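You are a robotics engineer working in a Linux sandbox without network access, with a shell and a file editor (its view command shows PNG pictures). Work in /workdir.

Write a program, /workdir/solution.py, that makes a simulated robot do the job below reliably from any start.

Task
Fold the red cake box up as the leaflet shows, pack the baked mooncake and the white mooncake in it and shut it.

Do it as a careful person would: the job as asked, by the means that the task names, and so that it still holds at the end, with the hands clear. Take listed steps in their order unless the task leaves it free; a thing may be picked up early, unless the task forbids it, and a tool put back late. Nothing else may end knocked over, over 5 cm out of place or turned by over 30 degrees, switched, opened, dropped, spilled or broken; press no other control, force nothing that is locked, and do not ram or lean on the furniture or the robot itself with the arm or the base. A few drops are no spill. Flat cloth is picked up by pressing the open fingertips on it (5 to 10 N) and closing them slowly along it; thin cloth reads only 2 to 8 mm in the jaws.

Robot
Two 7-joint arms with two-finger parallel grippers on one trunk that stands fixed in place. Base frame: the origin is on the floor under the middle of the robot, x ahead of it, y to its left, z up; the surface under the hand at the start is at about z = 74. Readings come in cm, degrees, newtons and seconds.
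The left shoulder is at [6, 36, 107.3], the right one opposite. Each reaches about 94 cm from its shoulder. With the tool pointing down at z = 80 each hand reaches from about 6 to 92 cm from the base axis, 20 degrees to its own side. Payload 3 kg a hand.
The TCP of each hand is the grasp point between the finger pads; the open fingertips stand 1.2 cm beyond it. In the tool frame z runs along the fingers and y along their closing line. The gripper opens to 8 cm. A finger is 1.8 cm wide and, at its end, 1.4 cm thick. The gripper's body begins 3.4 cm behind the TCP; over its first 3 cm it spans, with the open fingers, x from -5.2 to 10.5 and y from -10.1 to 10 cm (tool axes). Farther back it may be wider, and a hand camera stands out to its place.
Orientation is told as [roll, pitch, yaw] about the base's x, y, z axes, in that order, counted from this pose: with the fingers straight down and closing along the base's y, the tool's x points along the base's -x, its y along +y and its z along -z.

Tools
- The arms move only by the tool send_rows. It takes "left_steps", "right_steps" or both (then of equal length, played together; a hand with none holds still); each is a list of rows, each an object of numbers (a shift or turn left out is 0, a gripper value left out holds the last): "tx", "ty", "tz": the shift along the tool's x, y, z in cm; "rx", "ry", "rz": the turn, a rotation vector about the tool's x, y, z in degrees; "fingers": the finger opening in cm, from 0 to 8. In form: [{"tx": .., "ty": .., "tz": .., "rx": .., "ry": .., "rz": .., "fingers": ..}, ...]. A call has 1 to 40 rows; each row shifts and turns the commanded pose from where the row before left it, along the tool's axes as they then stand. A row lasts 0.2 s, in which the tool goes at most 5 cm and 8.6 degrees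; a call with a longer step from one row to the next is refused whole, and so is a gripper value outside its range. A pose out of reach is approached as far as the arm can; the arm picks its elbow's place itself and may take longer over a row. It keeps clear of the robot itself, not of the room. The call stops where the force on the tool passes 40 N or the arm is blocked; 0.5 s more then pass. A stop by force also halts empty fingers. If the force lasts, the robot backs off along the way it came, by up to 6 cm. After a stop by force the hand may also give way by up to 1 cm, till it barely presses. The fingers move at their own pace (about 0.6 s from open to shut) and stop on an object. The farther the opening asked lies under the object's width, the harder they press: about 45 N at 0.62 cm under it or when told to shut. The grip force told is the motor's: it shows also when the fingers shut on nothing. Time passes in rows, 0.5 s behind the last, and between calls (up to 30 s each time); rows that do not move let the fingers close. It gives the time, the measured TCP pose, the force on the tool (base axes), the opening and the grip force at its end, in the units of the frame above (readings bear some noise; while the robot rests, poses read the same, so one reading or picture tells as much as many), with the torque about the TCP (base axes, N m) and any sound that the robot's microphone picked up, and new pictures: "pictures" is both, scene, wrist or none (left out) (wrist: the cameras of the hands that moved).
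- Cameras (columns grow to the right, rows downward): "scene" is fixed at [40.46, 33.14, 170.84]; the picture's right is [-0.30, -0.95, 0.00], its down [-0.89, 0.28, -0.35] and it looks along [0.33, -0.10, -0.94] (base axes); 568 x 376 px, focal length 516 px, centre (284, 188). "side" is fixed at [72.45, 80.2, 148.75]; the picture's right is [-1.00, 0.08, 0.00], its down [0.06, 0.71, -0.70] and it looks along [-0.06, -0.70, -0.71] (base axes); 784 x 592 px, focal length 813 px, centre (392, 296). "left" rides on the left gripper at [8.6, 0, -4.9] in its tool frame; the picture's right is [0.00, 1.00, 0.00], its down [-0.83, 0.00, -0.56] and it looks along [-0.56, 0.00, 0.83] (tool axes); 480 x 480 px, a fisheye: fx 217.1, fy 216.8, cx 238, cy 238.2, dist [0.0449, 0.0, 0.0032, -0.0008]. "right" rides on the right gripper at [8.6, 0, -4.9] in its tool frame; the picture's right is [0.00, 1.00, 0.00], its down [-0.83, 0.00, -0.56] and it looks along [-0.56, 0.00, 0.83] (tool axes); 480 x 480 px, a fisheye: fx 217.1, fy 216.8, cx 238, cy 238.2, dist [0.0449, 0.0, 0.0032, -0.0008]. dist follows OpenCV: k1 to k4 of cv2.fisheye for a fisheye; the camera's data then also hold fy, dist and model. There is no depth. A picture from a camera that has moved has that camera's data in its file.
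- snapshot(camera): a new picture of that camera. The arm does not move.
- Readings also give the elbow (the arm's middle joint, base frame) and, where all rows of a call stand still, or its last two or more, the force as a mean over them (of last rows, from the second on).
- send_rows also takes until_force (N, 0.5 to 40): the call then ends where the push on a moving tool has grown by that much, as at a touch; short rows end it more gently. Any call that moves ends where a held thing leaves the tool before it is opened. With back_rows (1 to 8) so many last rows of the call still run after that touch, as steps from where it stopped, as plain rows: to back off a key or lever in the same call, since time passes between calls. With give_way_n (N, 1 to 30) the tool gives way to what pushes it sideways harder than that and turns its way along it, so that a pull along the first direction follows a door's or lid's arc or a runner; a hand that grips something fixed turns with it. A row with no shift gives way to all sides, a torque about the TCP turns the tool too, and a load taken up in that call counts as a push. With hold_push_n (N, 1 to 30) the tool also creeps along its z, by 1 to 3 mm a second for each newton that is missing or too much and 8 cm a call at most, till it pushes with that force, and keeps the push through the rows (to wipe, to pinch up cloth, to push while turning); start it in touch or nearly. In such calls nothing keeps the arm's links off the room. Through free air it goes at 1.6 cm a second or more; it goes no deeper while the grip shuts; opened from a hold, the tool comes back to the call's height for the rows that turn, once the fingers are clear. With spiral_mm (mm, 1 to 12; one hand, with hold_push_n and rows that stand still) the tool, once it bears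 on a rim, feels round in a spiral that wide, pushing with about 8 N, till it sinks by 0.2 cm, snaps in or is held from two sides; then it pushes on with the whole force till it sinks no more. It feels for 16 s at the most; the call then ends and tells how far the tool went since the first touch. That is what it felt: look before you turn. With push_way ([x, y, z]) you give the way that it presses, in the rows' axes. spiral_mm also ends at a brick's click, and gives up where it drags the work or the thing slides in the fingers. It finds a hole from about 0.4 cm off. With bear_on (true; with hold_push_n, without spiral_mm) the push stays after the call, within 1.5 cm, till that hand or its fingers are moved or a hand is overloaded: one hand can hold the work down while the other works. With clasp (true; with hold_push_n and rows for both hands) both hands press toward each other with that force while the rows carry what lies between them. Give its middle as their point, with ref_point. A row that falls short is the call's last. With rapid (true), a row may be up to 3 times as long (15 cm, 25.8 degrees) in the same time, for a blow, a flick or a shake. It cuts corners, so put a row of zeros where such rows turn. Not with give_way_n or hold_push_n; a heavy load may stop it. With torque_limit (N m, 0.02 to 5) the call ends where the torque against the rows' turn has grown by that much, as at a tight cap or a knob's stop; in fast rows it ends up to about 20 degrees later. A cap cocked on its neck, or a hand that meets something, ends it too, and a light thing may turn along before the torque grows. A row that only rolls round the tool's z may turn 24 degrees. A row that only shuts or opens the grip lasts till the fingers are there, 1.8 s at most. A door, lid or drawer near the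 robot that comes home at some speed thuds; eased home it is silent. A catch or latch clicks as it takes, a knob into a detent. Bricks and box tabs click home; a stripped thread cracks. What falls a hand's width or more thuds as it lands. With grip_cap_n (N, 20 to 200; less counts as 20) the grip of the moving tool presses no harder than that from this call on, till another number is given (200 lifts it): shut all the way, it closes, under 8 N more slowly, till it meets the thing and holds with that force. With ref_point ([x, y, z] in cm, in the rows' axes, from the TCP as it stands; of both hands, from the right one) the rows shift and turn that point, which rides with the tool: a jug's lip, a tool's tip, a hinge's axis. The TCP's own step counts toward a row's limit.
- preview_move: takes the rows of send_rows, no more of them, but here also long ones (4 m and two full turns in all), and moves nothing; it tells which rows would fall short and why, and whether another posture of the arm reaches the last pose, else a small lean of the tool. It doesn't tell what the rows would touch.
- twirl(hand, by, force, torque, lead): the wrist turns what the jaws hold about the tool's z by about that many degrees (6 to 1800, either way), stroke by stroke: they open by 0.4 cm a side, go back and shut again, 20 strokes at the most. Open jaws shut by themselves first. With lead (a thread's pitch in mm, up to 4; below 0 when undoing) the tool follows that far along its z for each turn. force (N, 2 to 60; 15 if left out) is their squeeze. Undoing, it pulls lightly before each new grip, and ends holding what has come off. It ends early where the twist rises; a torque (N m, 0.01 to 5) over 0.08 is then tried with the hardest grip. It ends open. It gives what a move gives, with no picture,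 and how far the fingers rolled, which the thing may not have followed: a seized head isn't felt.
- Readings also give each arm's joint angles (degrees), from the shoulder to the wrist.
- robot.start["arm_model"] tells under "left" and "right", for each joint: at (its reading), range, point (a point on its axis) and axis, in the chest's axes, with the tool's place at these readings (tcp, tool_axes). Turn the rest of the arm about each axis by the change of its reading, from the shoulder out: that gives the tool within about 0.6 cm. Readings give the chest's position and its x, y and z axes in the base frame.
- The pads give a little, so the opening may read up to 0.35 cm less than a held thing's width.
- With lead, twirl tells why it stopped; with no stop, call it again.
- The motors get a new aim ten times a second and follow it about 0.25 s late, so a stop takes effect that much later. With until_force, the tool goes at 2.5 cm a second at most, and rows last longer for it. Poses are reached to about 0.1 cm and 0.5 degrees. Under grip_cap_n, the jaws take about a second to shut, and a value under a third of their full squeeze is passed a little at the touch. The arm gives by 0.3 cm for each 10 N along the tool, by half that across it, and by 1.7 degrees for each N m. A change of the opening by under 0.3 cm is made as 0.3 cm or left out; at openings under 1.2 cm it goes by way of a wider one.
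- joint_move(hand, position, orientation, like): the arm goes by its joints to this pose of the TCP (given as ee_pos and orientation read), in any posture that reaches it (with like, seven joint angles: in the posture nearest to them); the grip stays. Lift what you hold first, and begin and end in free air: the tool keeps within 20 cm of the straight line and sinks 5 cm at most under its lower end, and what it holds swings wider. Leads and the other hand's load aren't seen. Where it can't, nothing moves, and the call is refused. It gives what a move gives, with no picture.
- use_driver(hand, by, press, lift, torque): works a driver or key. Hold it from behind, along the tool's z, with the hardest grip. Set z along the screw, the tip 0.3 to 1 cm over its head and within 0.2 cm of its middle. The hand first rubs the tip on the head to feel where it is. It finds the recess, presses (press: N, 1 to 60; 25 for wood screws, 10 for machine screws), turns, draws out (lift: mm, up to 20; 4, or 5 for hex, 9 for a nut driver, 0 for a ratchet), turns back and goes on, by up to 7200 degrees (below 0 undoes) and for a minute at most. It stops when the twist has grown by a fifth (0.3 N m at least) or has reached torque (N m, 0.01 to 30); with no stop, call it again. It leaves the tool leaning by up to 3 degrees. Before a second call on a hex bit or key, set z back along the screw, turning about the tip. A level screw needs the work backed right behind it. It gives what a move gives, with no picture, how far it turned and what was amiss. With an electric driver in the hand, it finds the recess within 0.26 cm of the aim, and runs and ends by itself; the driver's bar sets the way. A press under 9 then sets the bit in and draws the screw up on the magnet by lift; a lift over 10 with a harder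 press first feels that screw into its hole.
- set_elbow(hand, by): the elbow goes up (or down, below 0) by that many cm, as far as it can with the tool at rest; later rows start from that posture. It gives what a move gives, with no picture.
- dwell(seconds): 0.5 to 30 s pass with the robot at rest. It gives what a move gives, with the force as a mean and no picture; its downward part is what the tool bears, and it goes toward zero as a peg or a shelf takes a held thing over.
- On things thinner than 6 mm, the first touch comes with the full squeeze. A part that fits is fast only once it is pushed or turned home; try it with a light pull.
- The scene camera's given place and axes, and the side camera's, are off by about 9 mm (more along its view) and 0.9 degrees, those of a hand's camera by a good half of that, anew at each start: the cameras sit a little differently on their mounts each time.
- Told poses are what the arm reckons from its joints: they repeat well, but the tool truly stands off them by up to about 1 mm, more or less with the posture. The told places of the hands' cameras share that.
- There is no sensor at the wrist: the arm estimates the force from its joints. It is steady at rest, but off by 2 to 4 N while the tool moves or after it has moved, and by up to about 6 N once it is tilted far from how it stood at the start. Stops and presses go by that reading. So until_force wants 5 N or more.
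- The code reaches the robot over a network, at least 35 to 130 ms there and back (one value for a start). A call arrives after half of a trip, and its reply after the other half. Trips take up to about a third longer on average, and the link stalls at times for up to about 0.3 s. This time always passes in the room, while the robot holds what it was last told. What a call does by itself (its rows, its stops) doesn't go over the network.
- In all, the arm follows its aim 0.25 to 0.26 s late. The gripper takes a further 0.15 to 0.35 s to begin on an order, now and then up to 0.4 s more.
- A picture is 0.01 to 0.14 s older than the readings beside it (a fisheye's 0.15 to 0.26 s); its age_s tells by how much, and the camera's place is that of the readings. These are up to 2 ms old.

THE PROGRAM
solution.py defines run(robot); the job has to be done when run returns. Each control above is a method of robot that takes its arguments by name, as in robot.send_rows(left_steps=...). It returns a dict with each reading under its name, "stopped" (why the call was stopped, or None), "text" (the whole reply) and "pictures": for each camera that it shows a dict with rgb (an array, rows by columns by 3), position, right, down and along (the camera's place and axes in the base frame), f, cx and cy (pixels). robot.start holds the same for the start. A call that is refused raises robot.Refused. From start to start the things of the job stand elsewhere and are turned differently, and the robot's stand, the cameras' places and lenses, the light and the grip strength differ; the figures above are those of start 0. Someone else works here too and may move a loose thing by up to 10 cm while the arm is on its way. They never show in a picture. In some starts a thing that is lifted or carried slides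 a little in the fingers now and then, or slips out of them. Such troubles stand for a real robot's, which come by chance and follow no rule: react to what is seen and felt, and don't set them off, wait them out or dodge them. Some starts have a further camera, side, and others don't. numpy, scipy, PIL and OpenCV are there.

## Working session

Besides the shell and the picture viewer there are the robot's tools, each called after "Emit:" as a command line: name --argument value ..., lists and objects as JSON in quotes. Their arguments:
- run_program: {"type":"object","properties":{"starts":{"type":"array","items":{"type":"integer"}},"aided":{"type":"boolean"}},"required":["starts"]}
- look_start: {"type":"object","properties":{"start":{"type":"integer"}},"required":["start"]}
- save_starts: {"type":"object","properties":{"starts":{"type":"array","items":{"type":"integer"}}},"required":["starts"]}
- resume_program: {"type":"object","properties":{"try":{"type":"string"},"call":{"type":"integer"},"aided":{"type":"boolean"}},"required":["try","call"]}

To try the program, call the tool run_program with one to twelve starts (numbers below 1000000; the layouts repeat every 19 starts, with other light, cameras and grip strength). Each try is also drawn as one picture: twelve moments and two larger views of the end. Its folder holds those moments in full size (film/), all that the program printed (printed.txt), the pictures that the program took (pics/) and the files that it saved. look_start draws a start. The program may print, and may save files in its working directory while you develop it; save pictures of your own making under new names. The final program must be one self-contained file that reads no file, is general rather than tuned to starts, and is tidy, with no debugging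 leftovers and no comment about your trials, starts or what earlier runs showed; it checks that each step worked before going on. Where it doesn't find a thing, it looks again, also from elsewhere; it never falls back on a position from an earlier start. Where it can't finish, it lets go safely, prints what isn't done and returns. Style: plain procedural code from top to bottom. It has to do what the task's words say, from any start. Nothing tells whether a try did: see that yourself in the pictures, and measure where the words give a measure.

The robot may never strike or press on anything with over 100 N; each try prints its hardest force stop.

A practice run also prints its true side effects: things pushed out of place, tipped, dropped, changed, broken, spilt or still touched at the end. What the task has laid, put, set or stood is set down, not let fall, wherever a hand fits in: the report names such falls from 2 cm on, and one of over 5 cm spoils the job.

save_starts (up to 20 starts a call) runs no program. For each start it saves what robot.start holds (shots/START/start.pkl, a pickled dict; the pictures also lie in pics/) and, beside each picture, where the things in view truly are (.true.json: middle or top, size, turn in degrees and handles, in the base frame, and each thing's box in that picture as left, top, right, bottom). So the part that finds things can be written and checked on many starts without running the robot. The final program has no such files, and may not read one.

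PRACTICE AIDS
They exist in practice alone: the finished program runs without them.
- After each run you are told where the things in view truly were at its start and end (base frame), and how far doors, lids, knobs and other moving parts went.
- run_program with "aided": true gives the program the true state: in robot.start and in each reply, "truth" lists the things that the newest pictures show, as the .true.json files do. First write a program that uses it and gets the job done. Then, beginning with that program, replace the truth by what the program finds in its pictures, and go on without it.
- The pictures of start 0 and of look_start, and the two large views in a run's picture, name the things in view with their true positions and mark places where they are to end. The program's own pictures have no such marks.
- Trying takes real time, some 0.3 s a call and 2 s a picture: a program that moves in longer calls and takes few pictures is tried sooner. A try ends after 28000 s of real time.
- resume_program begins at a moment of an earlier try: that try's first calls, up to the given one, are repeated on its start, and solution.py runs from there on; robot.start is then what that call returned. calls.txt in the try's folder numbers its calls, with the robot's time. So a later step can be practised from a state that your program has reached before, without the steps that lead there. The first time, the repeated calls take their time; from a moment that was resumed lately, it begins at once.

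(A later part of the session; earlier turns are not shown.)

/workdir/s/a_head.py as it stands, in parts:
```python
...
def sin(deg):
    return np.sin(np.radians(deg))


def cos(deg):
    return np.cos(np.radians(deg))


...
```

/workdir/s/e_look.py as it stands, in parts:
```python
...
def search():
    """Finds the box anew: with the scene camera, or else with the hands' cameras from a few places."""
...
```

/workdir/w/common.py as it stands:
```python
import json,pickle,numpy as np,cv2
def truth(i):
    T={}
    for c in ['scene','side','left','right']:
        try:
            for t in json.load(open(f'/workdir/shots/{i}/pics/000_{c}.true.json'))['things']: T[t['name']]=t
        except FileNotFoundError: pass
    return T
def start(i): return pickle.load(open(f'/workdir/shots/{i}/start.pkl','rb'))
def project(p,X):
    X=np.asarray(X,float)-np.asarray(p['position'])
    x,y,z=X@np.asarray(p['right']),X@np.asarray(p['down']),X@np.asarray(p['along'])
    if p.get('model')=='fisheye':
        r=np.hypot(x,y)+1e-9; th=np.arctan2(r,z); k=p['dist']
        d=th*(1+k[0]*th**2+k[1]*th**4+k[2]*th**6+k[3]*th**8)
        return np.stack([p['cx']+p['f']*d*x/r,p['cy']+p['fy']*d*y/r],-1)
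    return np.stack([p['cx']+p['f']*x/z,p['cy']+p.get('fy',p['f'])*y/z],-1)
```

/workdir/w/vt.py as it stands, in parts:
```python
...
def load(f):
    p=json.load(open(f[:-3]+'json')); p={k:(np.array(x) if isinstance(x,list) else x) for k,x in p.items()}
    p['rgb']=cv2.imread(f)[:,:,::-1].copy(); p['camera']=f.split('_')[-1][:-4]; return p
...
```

```bash
cd /workdir; cut -c1-200 runs/044_start0/log.txt | awk '$1>=74 && $1<=82'; python - <<'E'
import re
t=open('/workdir/runs/044_start0/texts.txt').read().split('--- ')[1:]
for b in t:
    n=int(b.split('\n')[0])
    if 55<=n<=84:
        g=lambda k: re.search(k+r': (\[.*\])',b).group(1)
        print(n,g('left_ee_pos'),g('left_joint angles'),g('left_elbow'),'R',g('right_joint angles'))
E
python - <<'E'
import sys,pickle; sys.path.insert(0,'/workdir/w')
import numpy as np
from common import truth
g=pickle.load(open('/workdir/w/geo.pkl','rb')); print(type(g), g[0] if not isinstance(g,dict) else list(g.items())[0])
print(truth(0).get('cake box leaflet'))
E
```

```text
74 t139 travel:445<hold<fold_pair |r -0.10 -4.27 7.96 F 1 0 1 w7.49 g0.0  
75 t142 travel:454<hold<fold_pair |r -0.04 -4.22 2.30 F 1 0 1 w7.49 g0.0  
76 t143 hold:479<fold_pair<fold_sides |r 0.08 -4.21 1.61 F 1 -1 7 w7.52 g0.7  
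77 t144 hold:483<fold_pair<fold_sides |r 0.08 -4.21 1.60 F -1 -1 12 w7.52 g0.5  
78 t144 hold:483<fold_pair<fold_sides |r 0.08 -4.20 1.60 F -3 -1 15 w7.52 g0.2  
79 t146 travel:445<come_in<overfold |l 0.25 15.93 10.08 F -1 -1 2 w5.98 g0.0 |r 0.11 -4.21 1.60 F -4 -0 16 w7.52 g0.8  
80 t151 travel:454<come_in<overfold |l 0.01 16.10 -1.05 F -2 -1 1 w5.98 g0.0 |r -0.01 -4.20 1.60 F -3 -0 15 w7.52 g0.0 |box 54.5 22.5 y45 t0  
81 t152 come_in:733<overfold<fold_pair |l 0.02 14.08 -1.03 F -0 -1 0 w5.98 g0.0 |r -0.01 -4.21 1.60 F -3 -1 15 w7.52 g0.4  
82 t158 overfold:778<fold_pair<fold_sides |l -0.44 11.52 4.00 F -1 -1 -2 w5.98 g0.0 |r 0.11 -1.47 1.60 F 3 -1 0 w7.49 g0.0 |box 56.5 20.5 y43 t0 bw=2 rbe=-1 rs=68 the left wrist leant on something, up
56 [34.9, 35.51, 101.92] [8.6, -46.8, -8.3, 167.0, -6.7, 59.5, -39.0] [-11.09, 39.81, 134.92] R [38.1, 31.4, 4.7, 81.4, -2.8, 67.3, -91.0]
57 [34.88, 35.49, 101.94] [8.6, -46.7, -8.2, 166.9, -6.8, 59.7, -38.9] [-11.0, 39.8, 134.9] R [33.8, 55.3, 9.9, 68.8, 8.1, 58.0, -99.8]
58 [34.88, 35.49, 101.94] [8.6, -46.7, -8.2, 166.9, -6.8, 59.7, -38.9] [-11.0, 39.8, 134.9] R [33.9, 63.6, 10.2, 65.2, 7.3, 53.5, -100.9]
59 [34.86, 35.48, 101.95] [8.6, -46.7, -8.2, 166.9, -6.8, 59.7, -38.9] [-11.0, 39.8, 134.9] R [33.9, 64.9, 10.2, 64.0, 7.0, 53.4, -101.4]
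60 [34.85, 35.48, 101.96] [8.6, -46.7, -8.2, 166.9, -6.8, 59.7, -38.9] [-11.0, 39.8, 134.9] R [33.9, 64.9, 10.2, 64.0, 7.0, 53.4, -101.4]
61 [34.85, 35.49, 101.95] [8.6, -46.7, -8.2, 166.9, -6.8, 59.7, -38.9] [-11.0, 39.8, 134.9] R [33.9, 65.0, 10.2, 63.8, 7.0, 53.5, -101.3]
62 [39.71, 32.06, 84.03] [79.8, -10.4, -80.2, 172.7, 1.1, -0.7, -46.9] [13.19, 41.71, 138.59] R [34.0, 65.1, 10.2, 63.7, 6.9, 53.5, -101.3]
63 [39.74, 32.04, 72.2] [49.5, 33.0, -39.1, 156.5, 134.5, 50.1, -159.6] [24.59, 22.2, 130.3] R [34.0, 65.2, 10.2, 63.6, 6.9, 53.6, -101.2]
64 [41.49, 30.24, 72.2] [50.7, 33.3, -37.5, 153.7, 135.4, 47.7, -157.3] [24.37, 21.5, 130.11] R [34.0, 65.2, 10.2, 63.5, 6.9, 53.6, -101.2]
65 [46.12, 25.54, 88.95] [58.3, -3.6, -39.8, 154.9, 106.7, 13.4, -130.6] [12.81, 35.1, 139.2] R [34.0, 65.1, 10.2, 63.6, 7.0, 53.5, -101.1]
66 [49.85, 21.62, 92.78] [60.2, -3.9, -36.6, 150.4, 90.9, 10.0, -109.9] [12.5, 34.49, 139.3] R [34.1, 65.0, 10.0, 63.0, 6.9, 54.7, -100.7]
67 [43.21, 28.54, 83.36] [53.2, 5.1, -40.4, 157.3, 120.3, 24.0, -148.0] [15.71, 31.91, 138.19] R [34.0, 65.1, 10.3, 63.6, 6.9, 53.4, -101.3]
68 [43.24, 28.53, 83.36] [53.2, 5.1, -40.4, 157.3, 120.2, 23.9, -147.9] [15.71, 31.91, 138.19] R [32.3, 61.4, 10.6, 65.9, 6.8, 55.4, -101.9]
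69 [39.4, 32.35, 72.17] [49.9, 33.3, -39.8, 157.2, 134.4, 51.0, -160.0] [24.61, 22.1, 130.19] R [32.3, 61.4, 10.6, 65.8, 6.8, 55.4, -101.9]
70 [41.89, 28.07, 101.9] [-20.2, -33.1, 32.8, 154.4, 20.4, 56.1, -49.3] [-3.19, 27.79, 137.61] R [37.0, 31.1, 5.9, 82.1, -2.9, 66.8, -91.6]
73 [34.91, 35.14, 101.94] [-19.8, -49.5, 22.5, 166.4, 19.3, 61.9, -59.8] [-10.9, 26.59, 133.61] R [37.0, 31.0, 5.9, 82.2, -2.9, 66.7, -91.6]
74 [34.87, 35.14, 101.95] [-19.9, -49.5, 22.7, 166.4, 19.2, 62.0, -59.6] [-10.91, 26.49, 133.61] R [40.1, 56.0, 8.2, 70.2, 1.2, 54.4, -90.0]
75 [34.87, 35.15, 101.95] [-19.9, -49.5, 22.7, 166.4, 19.2, 62.0, -59.6] [-10.91, 26.49, 133.61] R [40.1, 62.3, 8.4, 67.7, 0.7, 50.3, -90.5]
76 [34.87, 35.14, 101.95] [-19.9, -49.5, 22.7, 166.4, 19.2, 62.0, -59.6] [-10.91, 26.49, 133.61] R [40.2, 63.4, 8.4, 66.7, 0.5, 50.1, -90.4]
77 [34.85, 35.14, 101.96] [-19.9, -49.5, 22.7, 166.4, 19.2, 62.0, -59.6] [-10.91, 26.49, 133.61] R [40.2, 63.4, 8.3, 66.6, 0.5, 50.1, -90.4]
78 [34.85, 35.13, 101.96] [-19.9, -49.5, 22.7, 166.4, 19.2, 62.0, -59.6] [-10.91, 26.49, 133.61] R [40.2, 63.5, 8.3, 66.5, 0.4, 50.2, -90.3]
79 [43.31, 33.84, 84.08] [6.6, 1.7, -4.2, 158.9, 107.3, 24.7, -146.4] [15.2, 35.5, 138.6] R [40.2, 63.5, 8.3, 66.4, 0.4, 50.2, -90.3]
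80 [43.12, 33.89, 72.95] [6.5, 25.5, -6.6, 149.5, 126.3, 34.1, -169.6] [27.0, 34.6, 132.31] R [40.2, 63.6, 8.3, 66.3, 0.4, 50.2, -90.3]
81 [44.56, 32.47, 72.97] [7.9, 26.2, -5.5, 147.3, 127.4, 32.6, -168.0] [27.2, 33.8, 131.99] R [40.2, 63.6, 8.3, 66.3, 0.4, 50.3, -90.3]
82 [48.32, 28.63, 78.0] [-26.4, 31.7, 39.2, 131.7, 134.8, -9.7, -176.1] [27.99, 41.1, 130.81] R [40.2, 63.6, 8.3, 66.2, 0.3, 50.4, -90.1]
83 [48.32, 28.64, 77.99] [-26.4, 31.7, 39.2, 131.7, 134.8, -9.7, -176.1] [27.99, 41.1, 130.81] R [40.2, 63.6, 8.3, 66.2, 0.3, 50.4, -90.1]
84 [47.64, 29.42, 89.77] [-60.0, 29.2, 75.0, 132.5, 141.4, -27.2, -184.0] [21.5, 47.01, 133.8] R [40.2, 63.6, 8.3, 66.2, 0.3, 50.4, -90.1]
<class 'dict'> (0, {'n': array([-0.70232064,  0.71186074, -0.        ]), 'O': array([23.55622891,  6.18247954, 74.        ]), 'T': {'red cake box': {'name': 'red cake box', 'centre': [63.1, 10.4, 74.1], 'size': [17.3, 13.3, 0.3], 'yaw': 142.0, 'tilt': 0, 'foot_top_z': [74.0, 74.3], 'box': [261, 199, 376, 302]}, 'baked mooncake': {'name': 'baked mooncake', 'centre': [89.4, 37.1, 76.1], 'size': [5.4, 5.4, 2.6], 'yaw': 36.0, 'tilt': 0, 'foot_top_z': [74.8, 77.4], 'box': [373, 322, 396, 342]}, 'red cake box inside': {'name': 'red cake box inside', 'top': [63.0, 10.3, 74.3], 'size': [14.6, 9.6], 'yaw': 142.0}, 'white mooncake': {'name': 'white mooncake', 'centre': [80.7, 34.6, 76.1], 'size': [5.4, 5.4, 2.6], 'yaw': 36.0, 'tilt': 0, 'foot_top_z': [74.8, 77.4], 'box': [379, 303, 404, 326]}, 'red cake box lid': {'name': 'red cake box lid', 'centre': [52.3, -3.5, 74.1], 'moves': 'turns', 'axis': [-0.79, 0.61, 0.0], 'pivot': [56.1, 1.4, 74.1], 'now': -0.0, 'shut_open': [90.0, 0.0], 'box': [176, 128, 315, 257]}, 'red cake box lid flap': {'name': 'red cake box lid flap', 'centre': [47.3, -9.9, 74.1], 'handles':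 [[46.6, -10.9, 74.1]], 'moves': 'turns', 'axis': [-0.79, 0.61, 0.0], 'pivot': [48.5, -8.3, 74.1], 'now': 0.0, 'shut_open': [90.0, 0.0], 'box': [159, 117, 243, 216]}, 'red cake box right lid wing': {'name': 'red cake box right lid wing', 'centre': [44.2, 2.4, 74.1], 'handles': [[42.4, 2.4, 74.1]], 'moves': 'turns', 'axis': [0.61, 0.79, 0.0], 'pivot': [45.8, 1.5, 74.1], 'now': 0.0, 'shut_open': [90.0, 0.0], 'box': [250, 111, 317, 182]}, 'red cake box back wall': {'name': 'red cake box back wall', 'centre': [57.6, 3.2, 74.1], 'moves': 'turns', 'axis': [-0.79, 0.61, 0.0], 'pivot': [59.0, 5.1, 74.1], 'now': -0.0, 'shut_open': [90.0, 0.0], 'box': [239, 180, 336, 273]}, 'red cake box left lid wing': {'name': 'red cake box left lid wing', 'centre': [60.0, -9.9, 74.1], 'handles': [[60.4, -11.6, 74.1]], 'moves': 'turns', 'axis': [-0.61, -0.79, 0.0], 'pivot': [58.8, -8.6, 74.1], 'now': 0.0, 'shut_open': [90.0, 0.0], 'box': [176, 220, 238, 260]}, 'red cake box right back ear': {'name': 'red cake box right back ear', 'centre': [48.9, 10.1, 74.1], 'handles': [[48.0, 8.2, 74.1]], 'moves': 'turns', 'axis': [-0.79, 0.61, 0.0], 'pivot': [50.5, 12.3, 74.1], 'now': 0.0, 'shut_open': [90.0, 0.0], 'box': [315, 160, 361, 204]}, 'red cake box left back ear': {'name': 'red cake box left back ear', 'centre': [66.3, -3.5, 74.1], 'handles': [[64.3, -4.5, 74.1]], 'moves': 'turns', 'axis': [-0.79, 0.61, 0.0], 'pivot': [68.0, -1.4, 74.1], 'now': 0.0, 'shut_open': [90.0, 0.0], 'box': [224, 259, 261, 287]}, 'red cake box right side': {'name': 'red cake box right side', 'centre': [54.4, 17.2, 74.1], 'moves': 'turns', 'axis': [0.61, 0.79, 0.0], 'pivot': [56.3, 15.7, 74.1], 'now': 0.0, 'shut_open': [90.0, 0.0], 'box': [337, 179, 395, 245]}, 'red cake box left side': {'name': 'red cake box left side', 'centre':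 [71.9, 3.6, 74.1], 'moves': 'turns', 'axis': [-0.61, -0.79, 0.0], 'pivot': [70.0, 5.1, 74.1], 'now': 0.0, 'shut_open': [90.0, 0.0], 'box': [245, 272, 308, 312]}, 'red cake box right front ear': {'name': 'red cake box right front ear', 'centre': [60.1, 24.5, 74.1], 'handles': [[61.8, 26.0, 74.1]], 'moves': 'turns', 'axis': [0.79, -0.61, 0.0], 'pivot': [58.3, 22.2, 74.1], 'now': -0.0, 'shut_open': [90.0, 0.0], 'box': [377, 228, 403, 260]}, 'red cake box front wall': {'name': 'red cake box front wall', 'centre': [68.7, 17.6, 74.1], 'moves': 'turns', 'axis': [0.79, -0.61, 0.0], 'pivot': [67.2, 15.6, 74.1], 'now': -0.0, 'shut_open': [90.0, 0.0], 'box': [309, 246, 387, 309]}, 'red cake box wall top': {'name': 'red cake box wall top', 'centre': [70.4, 19.7, 74.1], 'moves': 'turns', 'axis': [0.79, -0.61, 0.0], 'pivot': [70.2, 19.4, 74.1], 'now': -0.0, 'shut_open': [90.0, 0.0], 'box': [324, 259, 386, 308]}}})
None
```

```bash
cd /workdir; cat w/kin.py; sed -n 1,60p w/k1.py
```

```text
def chain(hand, joints):
    """Points and axes of the arm's joints, and the tool's pose, at these joint angles (base frame)."""
    model, chest = S['arms'][hand], S['chest']
    R, t, points, axes = np.eye(3), chest, [], []
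    for point, axis, turn in zip(model['point'], model['axis'], np.asarray(joints) - model['at']):
        points.append(R @ point + t)
        axes.append(R @ axis)
        R = R @ rot(axis, turn)
        t = points[-1] - R @ point
    return np.array(points), np.array(axes), R @ model['tcp'] + t, R @ np.transpose(model['tool_axes'])


def swivel(hand, points):
    """How far the elbow is swung outward about the line from the shoulder to the wrist, in degrees."""
    line = unit(points[5] - points[0])
    outward = unit(np.cross(Z, line)) * SIGN[hand]
    elbow = points[3] - points[0]
    return np.degrees(np.arctan2(elbow @ outward, elbow @ np.cross(line, outward) * SIGN[hand]))


def posture(hand, p, R, swing):
    """Joint angles that bring the tool to the pose with the elbow swung outward by that much, and the miss."""
    limits = np.array(S['arms'][hand]['range']) + [4, -4]

    def errors(joints):
        points, _, q, Q = chain(hand, joints)
        return np.r_[q - p, 20 * Rot.from_matrix(Q @ R.T).as_rotvec(), 0.01 * (swivel(hand, points) - swing), 0.001 * joints[[0, 2]]]

    seed = np.array([0, 10, 0, 120, 0, 50, -45.0])
    fit = least_squares(errors, seed, bounds=limits.T, max_nfev=60)
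    return fit.x, np.linalg.norm(fit.fun[:6])


def best_posture(hand, p, R):
    lean = -R[:, 2] @ unit(np.cross(Z, p - S['chest'] - [6, 36 * SIGN[hand], 0])) * SIGN[hand]
    return posture(hand, p, R, max(np.degrees(np.arcsin(lean)), 0) + 8)


def settle(hand, p, R):
    joints, miss = best_posture(hand, p, R)
    turn = Rot.from_matrix(R @ DOWN.T).as_euler('xyz', degrees=True)
    S['reply'] = S['robot'].joint_move(hand=hand, position=list(map(float, p)), orientation=list(map(float, turn)), like=list(map(float, joints)))
    note(S['reply']); print('   jm', joints, '%.2f' % miss, extra(S['reply']), S['reply']['clock'])
    S['aim'][hand] = p, R
import sys,pickle; sys.path.insert(0,'/workdir/w')
for f in ('lib1','kin','ops','dev','h2','h3'): exec(open(f'/workdir/w/{f}.py').read())
S.update(table=74.,arms=ARM13,chest=np.array([0,0,107.3]))
def rod(k,a):
    K=np.array([[0,-k[2],k[1]],[k[2],0,-k[0]],[-k[1],k[0],0]]); return np.eye(3)+np.sin(a)*K+(1-np.cos(a))*K@K
M={h:{k:np.array(v) for k,v in ARM13[h].items()} for h in HANDS}
def chain(hand,j):
    m=M[hand]; R,t,P,A=np.eye(3),S['chest'],[],[]
    for p,a,q in zip(m['point'],m['axis'],np.radians(j-m['at'])):
        P.append(R@p+t); A.append(R@a); R=R@rod(a,q); t=P[-1]-R@p
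    return np.array(P),np.array(A),R@m['tcp']+t,R@m['tool_axes'].T
def track(hand,j,p,R,sw=0.,n=25):
    lim=M[hand]['range']+[2,-2]
    for i in range(n):
        P,A,q,Q=chain(hand,j)
        J=np.vstack([np.cross(A,q-P).T,20*A.T]); e=np.r_[p-q,20*Rot.from_matrix(R@Q.T).as_rotvec()]
        free=np.ones(7)
        for k in range(3):
            Jf=J*free; Pi=Jf.T@np.linalg.inv(Jf@Jf.T+0.3*np.eye(6)); d=Pi@e
            nv=np.linalg.svd(J)[2][-1]
            s0=swivel(hand,P); g=(swivel(hand,chain(hand,j+nv)[0])-s0)
            if free.all() and abs(g)>0.02: d=d+np.radians(np.clip((sw-s0)/g,-4,4))*nv
            d=np.degrees(d); d*=min(1,12/np.abs(d).max())
            bad=((j+d<lim[:,0])|(j+d>lim[:,1]))&(free>0)
            if not bad.any(): break
            free[bad]=0
        j=np.clip(j+d,*lim.T)
    P,A,q,Q=chain(hand,j)
    return j,np.linalg.norm(p-q)+np.degrees(Rot.from_matrix(R@Q.T).magnitude())/3,P
def solve(hand,p,R):
    sh=np.array([6,36*SIGN[hand],0]); az=np.degrees(np.arctan2(*(p-sh)[1::-1]))
    j=np.array([-az*SIGN[hand],10,0,110,0,60,-45.])
    P,A,q,Q=chain(hand,j); S['aim']={hand:(q,Q)}
    for w in route(hand,p,R,0,20):
        p0,R0=chain(hand,j)[2:]
        sp=Rot.from_matrix(R0.T@w[1]).as_rotvec()
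        for t in (.33,.66,1): j,miss,P=track(hand,j,p0+(w[0]-p0)*t,R0@Rot.from_rotvec(sp*t).as_matrix(),n=3)
    return track(hand,j,p,R,n=12)
def segd(a,b,c,d):
    t=np.linspace(0,1,9)[:,None]; return np.linalg.norm((a+(b-a)*t)[:,None]-(c+(d-c)*t)[None],axis=-1).min()
def report(tag,L,Rr):
    o='%-10s'%tag; PP={}
    for h,pose in (('left',L),('right',Rr)):
        if pose is None: o+=' '*58; continue
        j,miss,P=solve(h,*pose[:2]); PP[h]=[P[3],P[5],P[6],pose[0]-10*pose[1][:,2]]
        o+=' %s%s j%-36s sw%4.0f r%3.0f'%(h[0],'!%.1f'%miss if miss>0.3 else '    ',np.round(j).astype(int),swivel(h,P),np.linalg.norm(P[5]-P[0]))
    if len(PP)==2: o+=' gap %.0f'%min(segd(*PP['left'][a:a+2],*PP['right'][b:b+2]) for a in range(3) for b in range(3))
    print(o)
def setbox(O,n,s,d,udir):
    e=np.cross(n,Z); u=np.array([cos(udir),sin(udir),0]); S['box']=(O+s*e-d*n,u,np.cross(Z,u)); return S['box']
def holdp(pt,R,w): return over(pt+CARD*Z,R,w),R
if __name__=='__main__':
    O=np.array([23.5,6.3,74]); n=np.array([-.7071,.7071,0]); e=np.cross(n,Z)
    for s in (30,36):
        print('s',s); c,u,v=setbox(O,n,s,9.2,45)
        report('R 0',pusher(at(-3.5,-8.65,.15),v,22.12,-2,35,1.8),holdp(at(-14.7,-10.3),stance(-v,-v,15),8))
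        report('R 52',pusher(at(-3.5,-8.65,.15),v,22.12,52,35,1.8),None)
        report('wing 0',pusher(at(-19,8.2,.15),v,3.95,-2,35),holdp(at(-18,-4.5),stance(-v,-v,8),5))
        report('A 0',pusher(at(0,8.65,.15),v,WALL,0,35),holdp(at(0,-5.5),stance(-v,-v,8),8))
        report('A 165',pusher(at(0,8.65,.15),v,WALL,165,20),pusher(at(0,-8.65,.15),-v,WALL,20,18))
```

```bash
cd /workdir; ls runs/044_start0/film; awk '/^--- 82$/,/^--- 83$/' runs/044_start0/texts.txt | grep -v -E "^(chest|left_o|right_o)" | cut -c1-250; python - <<'E'
import cv2,glob,numpy as np
fs=sorted(glob.glob('/workdir/runs/044_start0/film/*.png'))[-4:]
ims=[cv2.imread(f) for f in fs]; print(ims[0].shape)
ims=[cv2.resize(i,None,fx=700/i.shape[1],fy=700/i.shape[1]) for i in ims]
cv2.imwrite('/workdir/w/v.png',np.vstack([np.hstack(ims[:2]),np.hstack(ims[2:])]))
E
```

```text
00_0s.png
01_20s.png
02_27s.png
03_41s.png
04_50s.png
05_67s.png
06_76s.png
07_89s.png
08_105s.png
09_132s.png
10_146s.png
11_172s.png
--- 82
clock: 158.5
left_ee_pos: [48.32, 28.63, 78.0]
left_wrist_force: [-0.3, -1.6, -1.5]
left_wrist_torque: [0.3, -0.08, 0.26]
left_grip_width: 5.98
left_gripper_force: 0.0
left_joint angles: [-26.4, 31.7, 39.2, 131.7, 134.8, -9.7, -176.1]
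left_elbow: [27.99, 41.1, 130.81]
right_ee_pos: [57.58, 19.5, 75.6]
right_wrist_force: [3.2, 1.7, 0.3]
right_wrist_torque: [-0.32, 0.1, 0.2]
right_grip_width: 7.49
right_gripper_force: 0.0
right_joint angles: [40.2, 63.6, 8.3, 66.2, 0.3, 50.4, -90.1]
right_elbow: [29.58, -14.52, 114.0]
left joints allow a turn about the tool's z of: [0.0, -320.0]
the left wrist leant on something, up to 10 N
stops so far: 1
stopped in row 22 (left hand): the arm was blocked (hand on something outside); the commanded pose is now the measured one
--- 83
(400, 640, 3)
```

View /workdir/w/v.png

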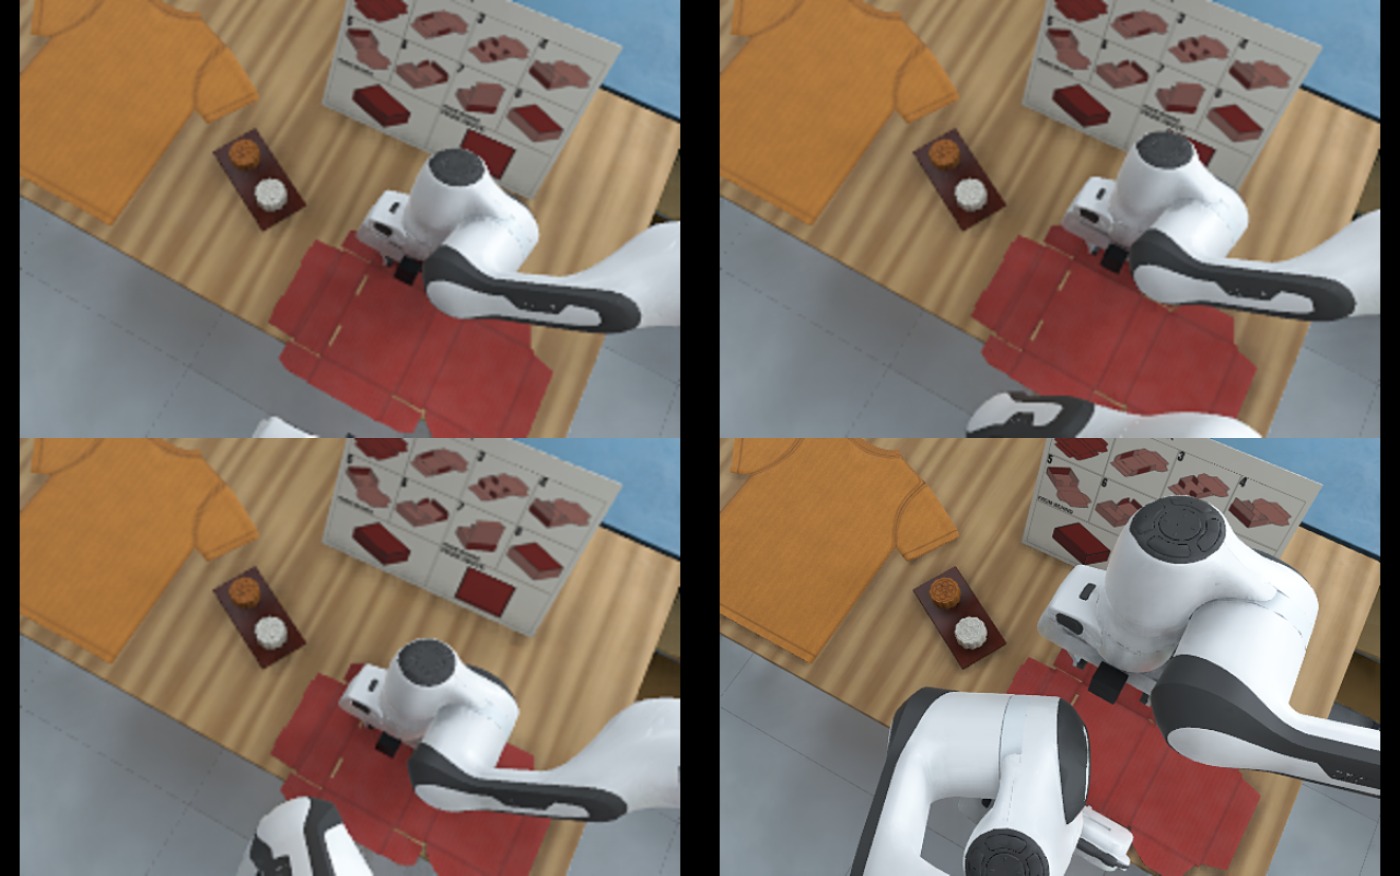

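```bash
cd /workdir
cut -c1-130 runs/025_start13/printed.txt | tail -14; tail -22 w/f9.py; echo; cut -c1-200 runs/025_start13/printed.txt | tail -8 | sed -E 's/.*\|box/box/'; echo; cut -c1-200 runs/026_start13/printed.txt | head -14 | sed -E 's/ lbe.*llw/ llw/'
```

```text
A 135 t261 |l -19.00 -7.50 3.04 F 0 -4 -0 w2.5 g0 |r -18.18 4.02 1.70 F 1 2 10 w5.0 g1 |box -0.1 0.1 0.2 y-90 t0 llw=135 
A 150 t263 |l -18.94 -6.96 2.52 F 2 -1 1 w2.5 g0 |r -18.18 4.01 1.70 F 1 2 10 w5.0 g0 |box -0.1 0.1 0.2 y-90 t0 llw=151 
A 165 t265 |l -18.96 -6.72 2.10 F 3 -4 6 w2.5 g0 |r -18.18 4.01 1.70 F 0 2 9 w5.0 g1 |box -0.1 0.1 0.2 y-90 t0 llw=161 
A 175 t267 |l -18.95 -6.63 1.89 F 4 -5 12 w2.5 g0 |r -18.18 4.01 1.70 F -0 2 8 w5.0 g0 |box -0.1 0.1 0.2 y-90 t0 llw=172 
     left [ 30  50  15  99  12  20 -64] elbow [ 30  20 122] wrist [48 -2 94] swivel 12
     right [  13   30    2  132   43   19 -116] elbow [ 28 -31 130] wrist [ 47 -25  97] swivel 1
at B t269 |l -19.08 -6.51 1.90 F 3 -3 12 w2.5 g0 |r -19.03 13.78 2.25 F 1 -0 1 w2.5 g0 |box -0.2 0.2 0.2 y-91 t0  
B 90 t270 |l -19.04 -6.60 1.95 F 3 -5 12 w2.5 g0 |r -19.08 9.50 3.83 F 1 3 -0 w2.5 g0 |box -0.3 0.1 1.5 y-91 t11 rlw=62 
B 135 t272 |l -19.32 -7.24 1.89 F 2 -18 14 w2.5 g0 |r -19.27 8.60 3.40 F 2 24 2 w2.5 g0 |box -0.5 -0.9 1.2 y-91 t10 rlw=69 
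B 165 t274 |l -19.37 -7.17 2.02 F -0 -17 15 w2.5 g0 |r -19.22 7.79 2.17 F -0 24 3 w2.5 g0 |box -0.4 -1.7 0.7 y-91 t5 rlw=74 
     left [ 29  49  14  99  12  20 -63] elbow [ 30  20 122] wrist [49 -1 94] swivel 11
     right [   6   30    3  130   49   24 -126] elbow [ 29 -33 131] wrist [ 49 -29  97] swivel 2
open t277 |l -18.90 -10.15 3.50 F 1 -2 1 w2.5 g0 |r -19.12 10.22 3.68 F 1 -1 0 w2.5 g0 |box -0.4 -2.9 1.9 y-88 t22 llw=135 rlw=60 
up t278 |l -18.88 -14.09 13.47 F 1 1 -1 w2.5 g0 |r -19.09 14.26 13.67 F 0 -1 0 w2.5 g0 |box -0.3 -3.4 0.2 y-89 t0 llw=103 
    slide_box('right', np.array([37, -19.2, 74]), 45); st('slid')
    let_go('right'); c, u, v = true_box(); n = -v
    hold('right', at(-18, 4.5), stance(-n, -n, 15), 5, 15); st('hold lid'); arms()
    H = at(WING_U, -WING_V, 0.15)
    arc = lambda a: pusher(H, n, SKIRT, a, np.interp(a, [20, 80], [35, 20]), np.interp(a, [60, 120], [1.6, 1.2]))
    p, R = arc(10)
    travel('left', p + 2 * n, R, 2.5)
    for a0, a1 in [(10, 90), (90, 135), (135, 150), (150, 165), (165, 175)]:
        if not go('left', [arc(a) for a in np.linspace(a0, a1, 7)[1:]]): st(); arms(); return
        st('A %d' % a1)
    arms()
    H = at(WING_U, WING_V, 0.15)
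    arc = lambda a: pusher(H, -n, SKIRT, a, np.interp(a, [20, 80], [18, 20]), np.interp(a, [20, 45], [0.8, 1.2]))
    p, R = arc(35)
    travel('right', p - 1.5 * n, R, 2.5, 7); st('at B')
    for a0, a1 in [(35, 90), (90, 135), (135, 165)]:
        if not go('right', [arc(a) for a in np.linspace(a0, a1, 7)[1:]]): st(); arms(); return
        st('B %d' % a1)
    snap(); arms()
    move({h: [pusher(at(WING_U, -SIGN[h] * WING_V, 0.15), SIGN[h] * n, SKIRT, a, 20, 1.2) for a in np.linspace(160, 75, 12)] for h in HANDS}); st('open')
    move({h: [shifted(h, 10 * Z + SIGN[h] * 4 * n)] for h in HANDS}); st('up')
    snap()

box -0.2 0.2 0.2 y-91 t0  
box -0.3 0.1 1.5 y-91 t11 rlw=62 
box -0.5 -0.9 1.2 y-91 t10 rlw=69 
box -0.4 -1.7 0.7 y-91 t5 rlw=74 
     left [ 29  49  14  99  12  20 -63] elbow [ 30  20 122] wrist [49 -1 94] swivel 11
     right [   6   30    3  130   49   24 -126] elbow [ 29 -33 131] wrist [ 49 -29  97] swivel 2
box -0.4 -2.9 1.9 y-88 t22 llw=135 rlw=60 
box -0.3 -3.4 0.2 y-89 t0 llw=103 

  ! left None [ 0.03 -0.09 -0.6 ] [-0.03  0.1   0.19] 
 80 t271 |l -19.03 -9.94 2.93 F -1 0 -2 w2.5 g0 |r -18.00 13.78 8.82 F 1 -0 0 w5.0 g0 |box -0.3 0.0 0.2 y-90 t0 fw=90 iw=98 llw=99 ls=90 rbe=80 rlw=60 rs=89 wt=81 
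     left [ 25  46  17 105  13  19 -66] elbow [ 30  22 123] wrist [48  1 95] swivel 12
     right [   7   18   -4  137   35   30 -119] elbow [ 23 -35 135] wrist [ 47 -34 104] swivel -1
hold lid t274 |l -18.04 -4.05 1.68 F 3 -3 10 w5.0 g0 |r -18.02 13.83 8.81 F -0 -1 0 w5.0 g0 |box -0.4 0.0 0.2 y-90 t0  
at B t276 |l -18.05 -4.05 1.68 F 1 -2 10 w5.0 g0 |r -18.93 13.81 1.96 F 1 -1 -0 w2.5 g0 |box -0.4 0.0 0.2 y-90 t0  
B 90 t278 |l -18.05 -4.04 1.68 F 0 -1 9 w5.0 g0 |r -18.95 9.46 3.30 F 1 2 0 w2.5 g0 |box -0.4 0.0 0.2 y-90 t0 rlw=88 
B 135 t279 |l -18.05 -4.04 1.68 F 0 -1 9 w5.0 g0 |r -18.93 7.60 2.75 F -1 4 2 w2.5 g0 |box -0.4 0.0 0.2 y-90 t0 rlw=137 
B 175 t281 |l -18.05 -4.04 1.68 F -1 -1 8 w5.0 g0 |r -18.95 6.87 1.83 F 8 7 20 w2.5 g1 |box -0.4 0.0 0.2 y-90 t0 rlw=172 
B 80 t284 |l -18.05 -4.04 1.68 F -0 -1 8 w5.0 g0 |r -18.95 9.91 3.14 F 0 -1 0 w2.5 g0 |box -0.4 0.0 0.2 y-90 t0 rlw=92 
up t286 |l -17.99 -4.12 9.19 F 0 0 -1 w5.0 g0 |r -19.06 9.95 11.13 F 1 -0 0 w2.5 g0 |box -0.4 0.0 0.2 y-90 t0  
grip t296 |l -17.51 -26.15 13.06 F 1 0 -2 w5.0 g0 |r 0.05 -8.81 3.07 F 1 0 0 w0.3 g41 |box 0.1 -0.1 0.2 y-90 t0  
slid t300 |l -42.54 3.12 13.07 F 1 -1 -2 w5.0 g0 |r -0.18 -8.66 3.06 F -1 -1 2 w0.3 g41 |box -0.1 -0.1 0.2 y0 t0  
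hold lid t307 |l -42.45 3.18 13.09 F -1 -1 -1 w5.0 g0 |r -13.23 -0.01 1.68 F -1 -6 22 w7.0 g0 |box 0.0 0.0 0.2 y0 t0  
```

```bash
cd /workdir; python - <<'E'
import sys,pickle,glob,json; sys.path.insert(0,'/workdir/w')
import numpy as np
g=pickle.load(open('/workdir/w/geo.pkl','rb'))
print(list(g[0].keys()))
L={}
for i in range(19):
    T=g[i]['T']; n=g[i]['n']; O=g[i]['O']; e=np.cross(n,[0,0,1])
    l=T.get('cake box leaflet')
    f=lambda p:(round(float((np.r_[p[:2],74]-O)@e)),round(float(-(np.r_[p[:2],74]-O)@n)))
    o='%2d O(%.0f,%.0f) n%.0f box%s y%.0f cakes %s %s'%(i,O[0],O[1],np.degrees(np.arctan2(n[1],n[0])),f(T['red cake box']['centre']),(T['red cake box']['yaw']-np.degrees(np.arctan2(n[1],n[0]))+180)%360-180,f(T['baked mooncake']['centre']),f(T['white mooncake']['centre']))
    if l:
        a=np.radians(l['yaw']); d=np.array([np.cos(a),np.sin(a),0]); w=np.cross([0,0,1],d); w*=np.sign(w@n); c=np.array(l['centre'])
        o+=' foot %s %s'%tuple(sorted([f(c+9.5*w+21*d),f(c+9.5*w-21*d)]))+' size %s'%l['size']
    print(o)
E
```

```text
['n', 'O', 'T']
 0 O(24,6) n135 box(31, 25) y7 cakes (69, 24) (61, 20)
 1 O(26,13) n90 box(29, 18) y-38 cakes (63, 28) (56, 22) foot (25, 39) (67, 42) size [42.0, 19.3, 26.5]
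 2 O(27,17) n90 box(36, 20) y-28 cakes (62, 9) (61, 18) foot (8, 38) (50, 39) size [42.0, 19.3, 26.5]
 3 O(24,7) n135 box(31, 20) y-18 cakes (66, 20) (60, 27) foot (16, 39) (58, 40) size [42.0, 19.3, 26.5]
 4 O(26,2) n91 box(34, 23) y-20 cakes (61, 22) (59, 31) foot (10, 44) (52, 40) size [42.0, 19.3, 26.5]
 5 O(26,13) n90 box(27, 14) y-21 cakes (63, 25) (63, 16) foot (19, 45) (61, 46) size [42.0, 19.3, 26.5]
 6 O(27,13) n90 box(23, 25) y-168 cakes (62, 27) (62, 18) foot (18, 40) (59, 48) size [42.0, 19.3, 26.5]
 7 O(26,18) n89 box(27, 12) y-9 cakes (63, 24) (57, 17) foot (11, 41) (53, 39) size [42.0, 19.3, 26.5]
 8 O(27,12) n90 box(28, 14) y28 cakes (62, 8) (59, 16) foot (8, 42) (49, 31) size [42.0, 19.3, 26.5]
 9 O(26,13) n90 box(34, 13) y15 cakes (60, 17) (56, 25) foot (13, 45) (55, 41) size [42.0, 19.3, 26.5]
10 O(22,8) n134 box(29, 20) y-27 cakes (59, 18) (66, 13) foot (7, 41) (49, 40) size [42.0, 19.3, 26.5]
11 O(28,13) n90 box(28, 19) y17 cakes (54, 7) (56, 16) foot (17, 45) (58, 36) size [42.0, 19.3, 26.5]
12 O(22,5) n135 box(21, 24) y165 cakes (65, 17) (60, 25) foot (13, 40) (55, 42) size [42.0, 19.3, 26.5]
13 O(21,-12) n90 box(28, 20) y4 cakes (69, 20) (60, 18)
14 O(26,-7) n90 box(32, 12) y3 cakes (63, 23) (66, 15) foot (16, 34) (57, 41) size [42.0, 19.3, 26.5]
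15 O(25,3) n90 box(32, 17) y167 cakes (67, 19) (65, 28) foot (22, 36) (64, 37) size [42.0, 19.3, 26.5]
16 O(23,6) n136 box(20, 15) y162 cakes (61, 26) (68, 20) foot (14, 36) (56, 38) size [42.0, 19.3, 26.5]
17 O(26,13) n90 box(34, 15) y-12 cakes (61, 37) (63, 28) foot (7, 39) (49, 43) size [42.0, 19.3, 26.5]
18 O(26,13) n89 box(34, 13) y-22 cakes (63, 21) (61, 12) foot (13, 36) (55, 34) size [42.0, 19.3, 26.5]
```

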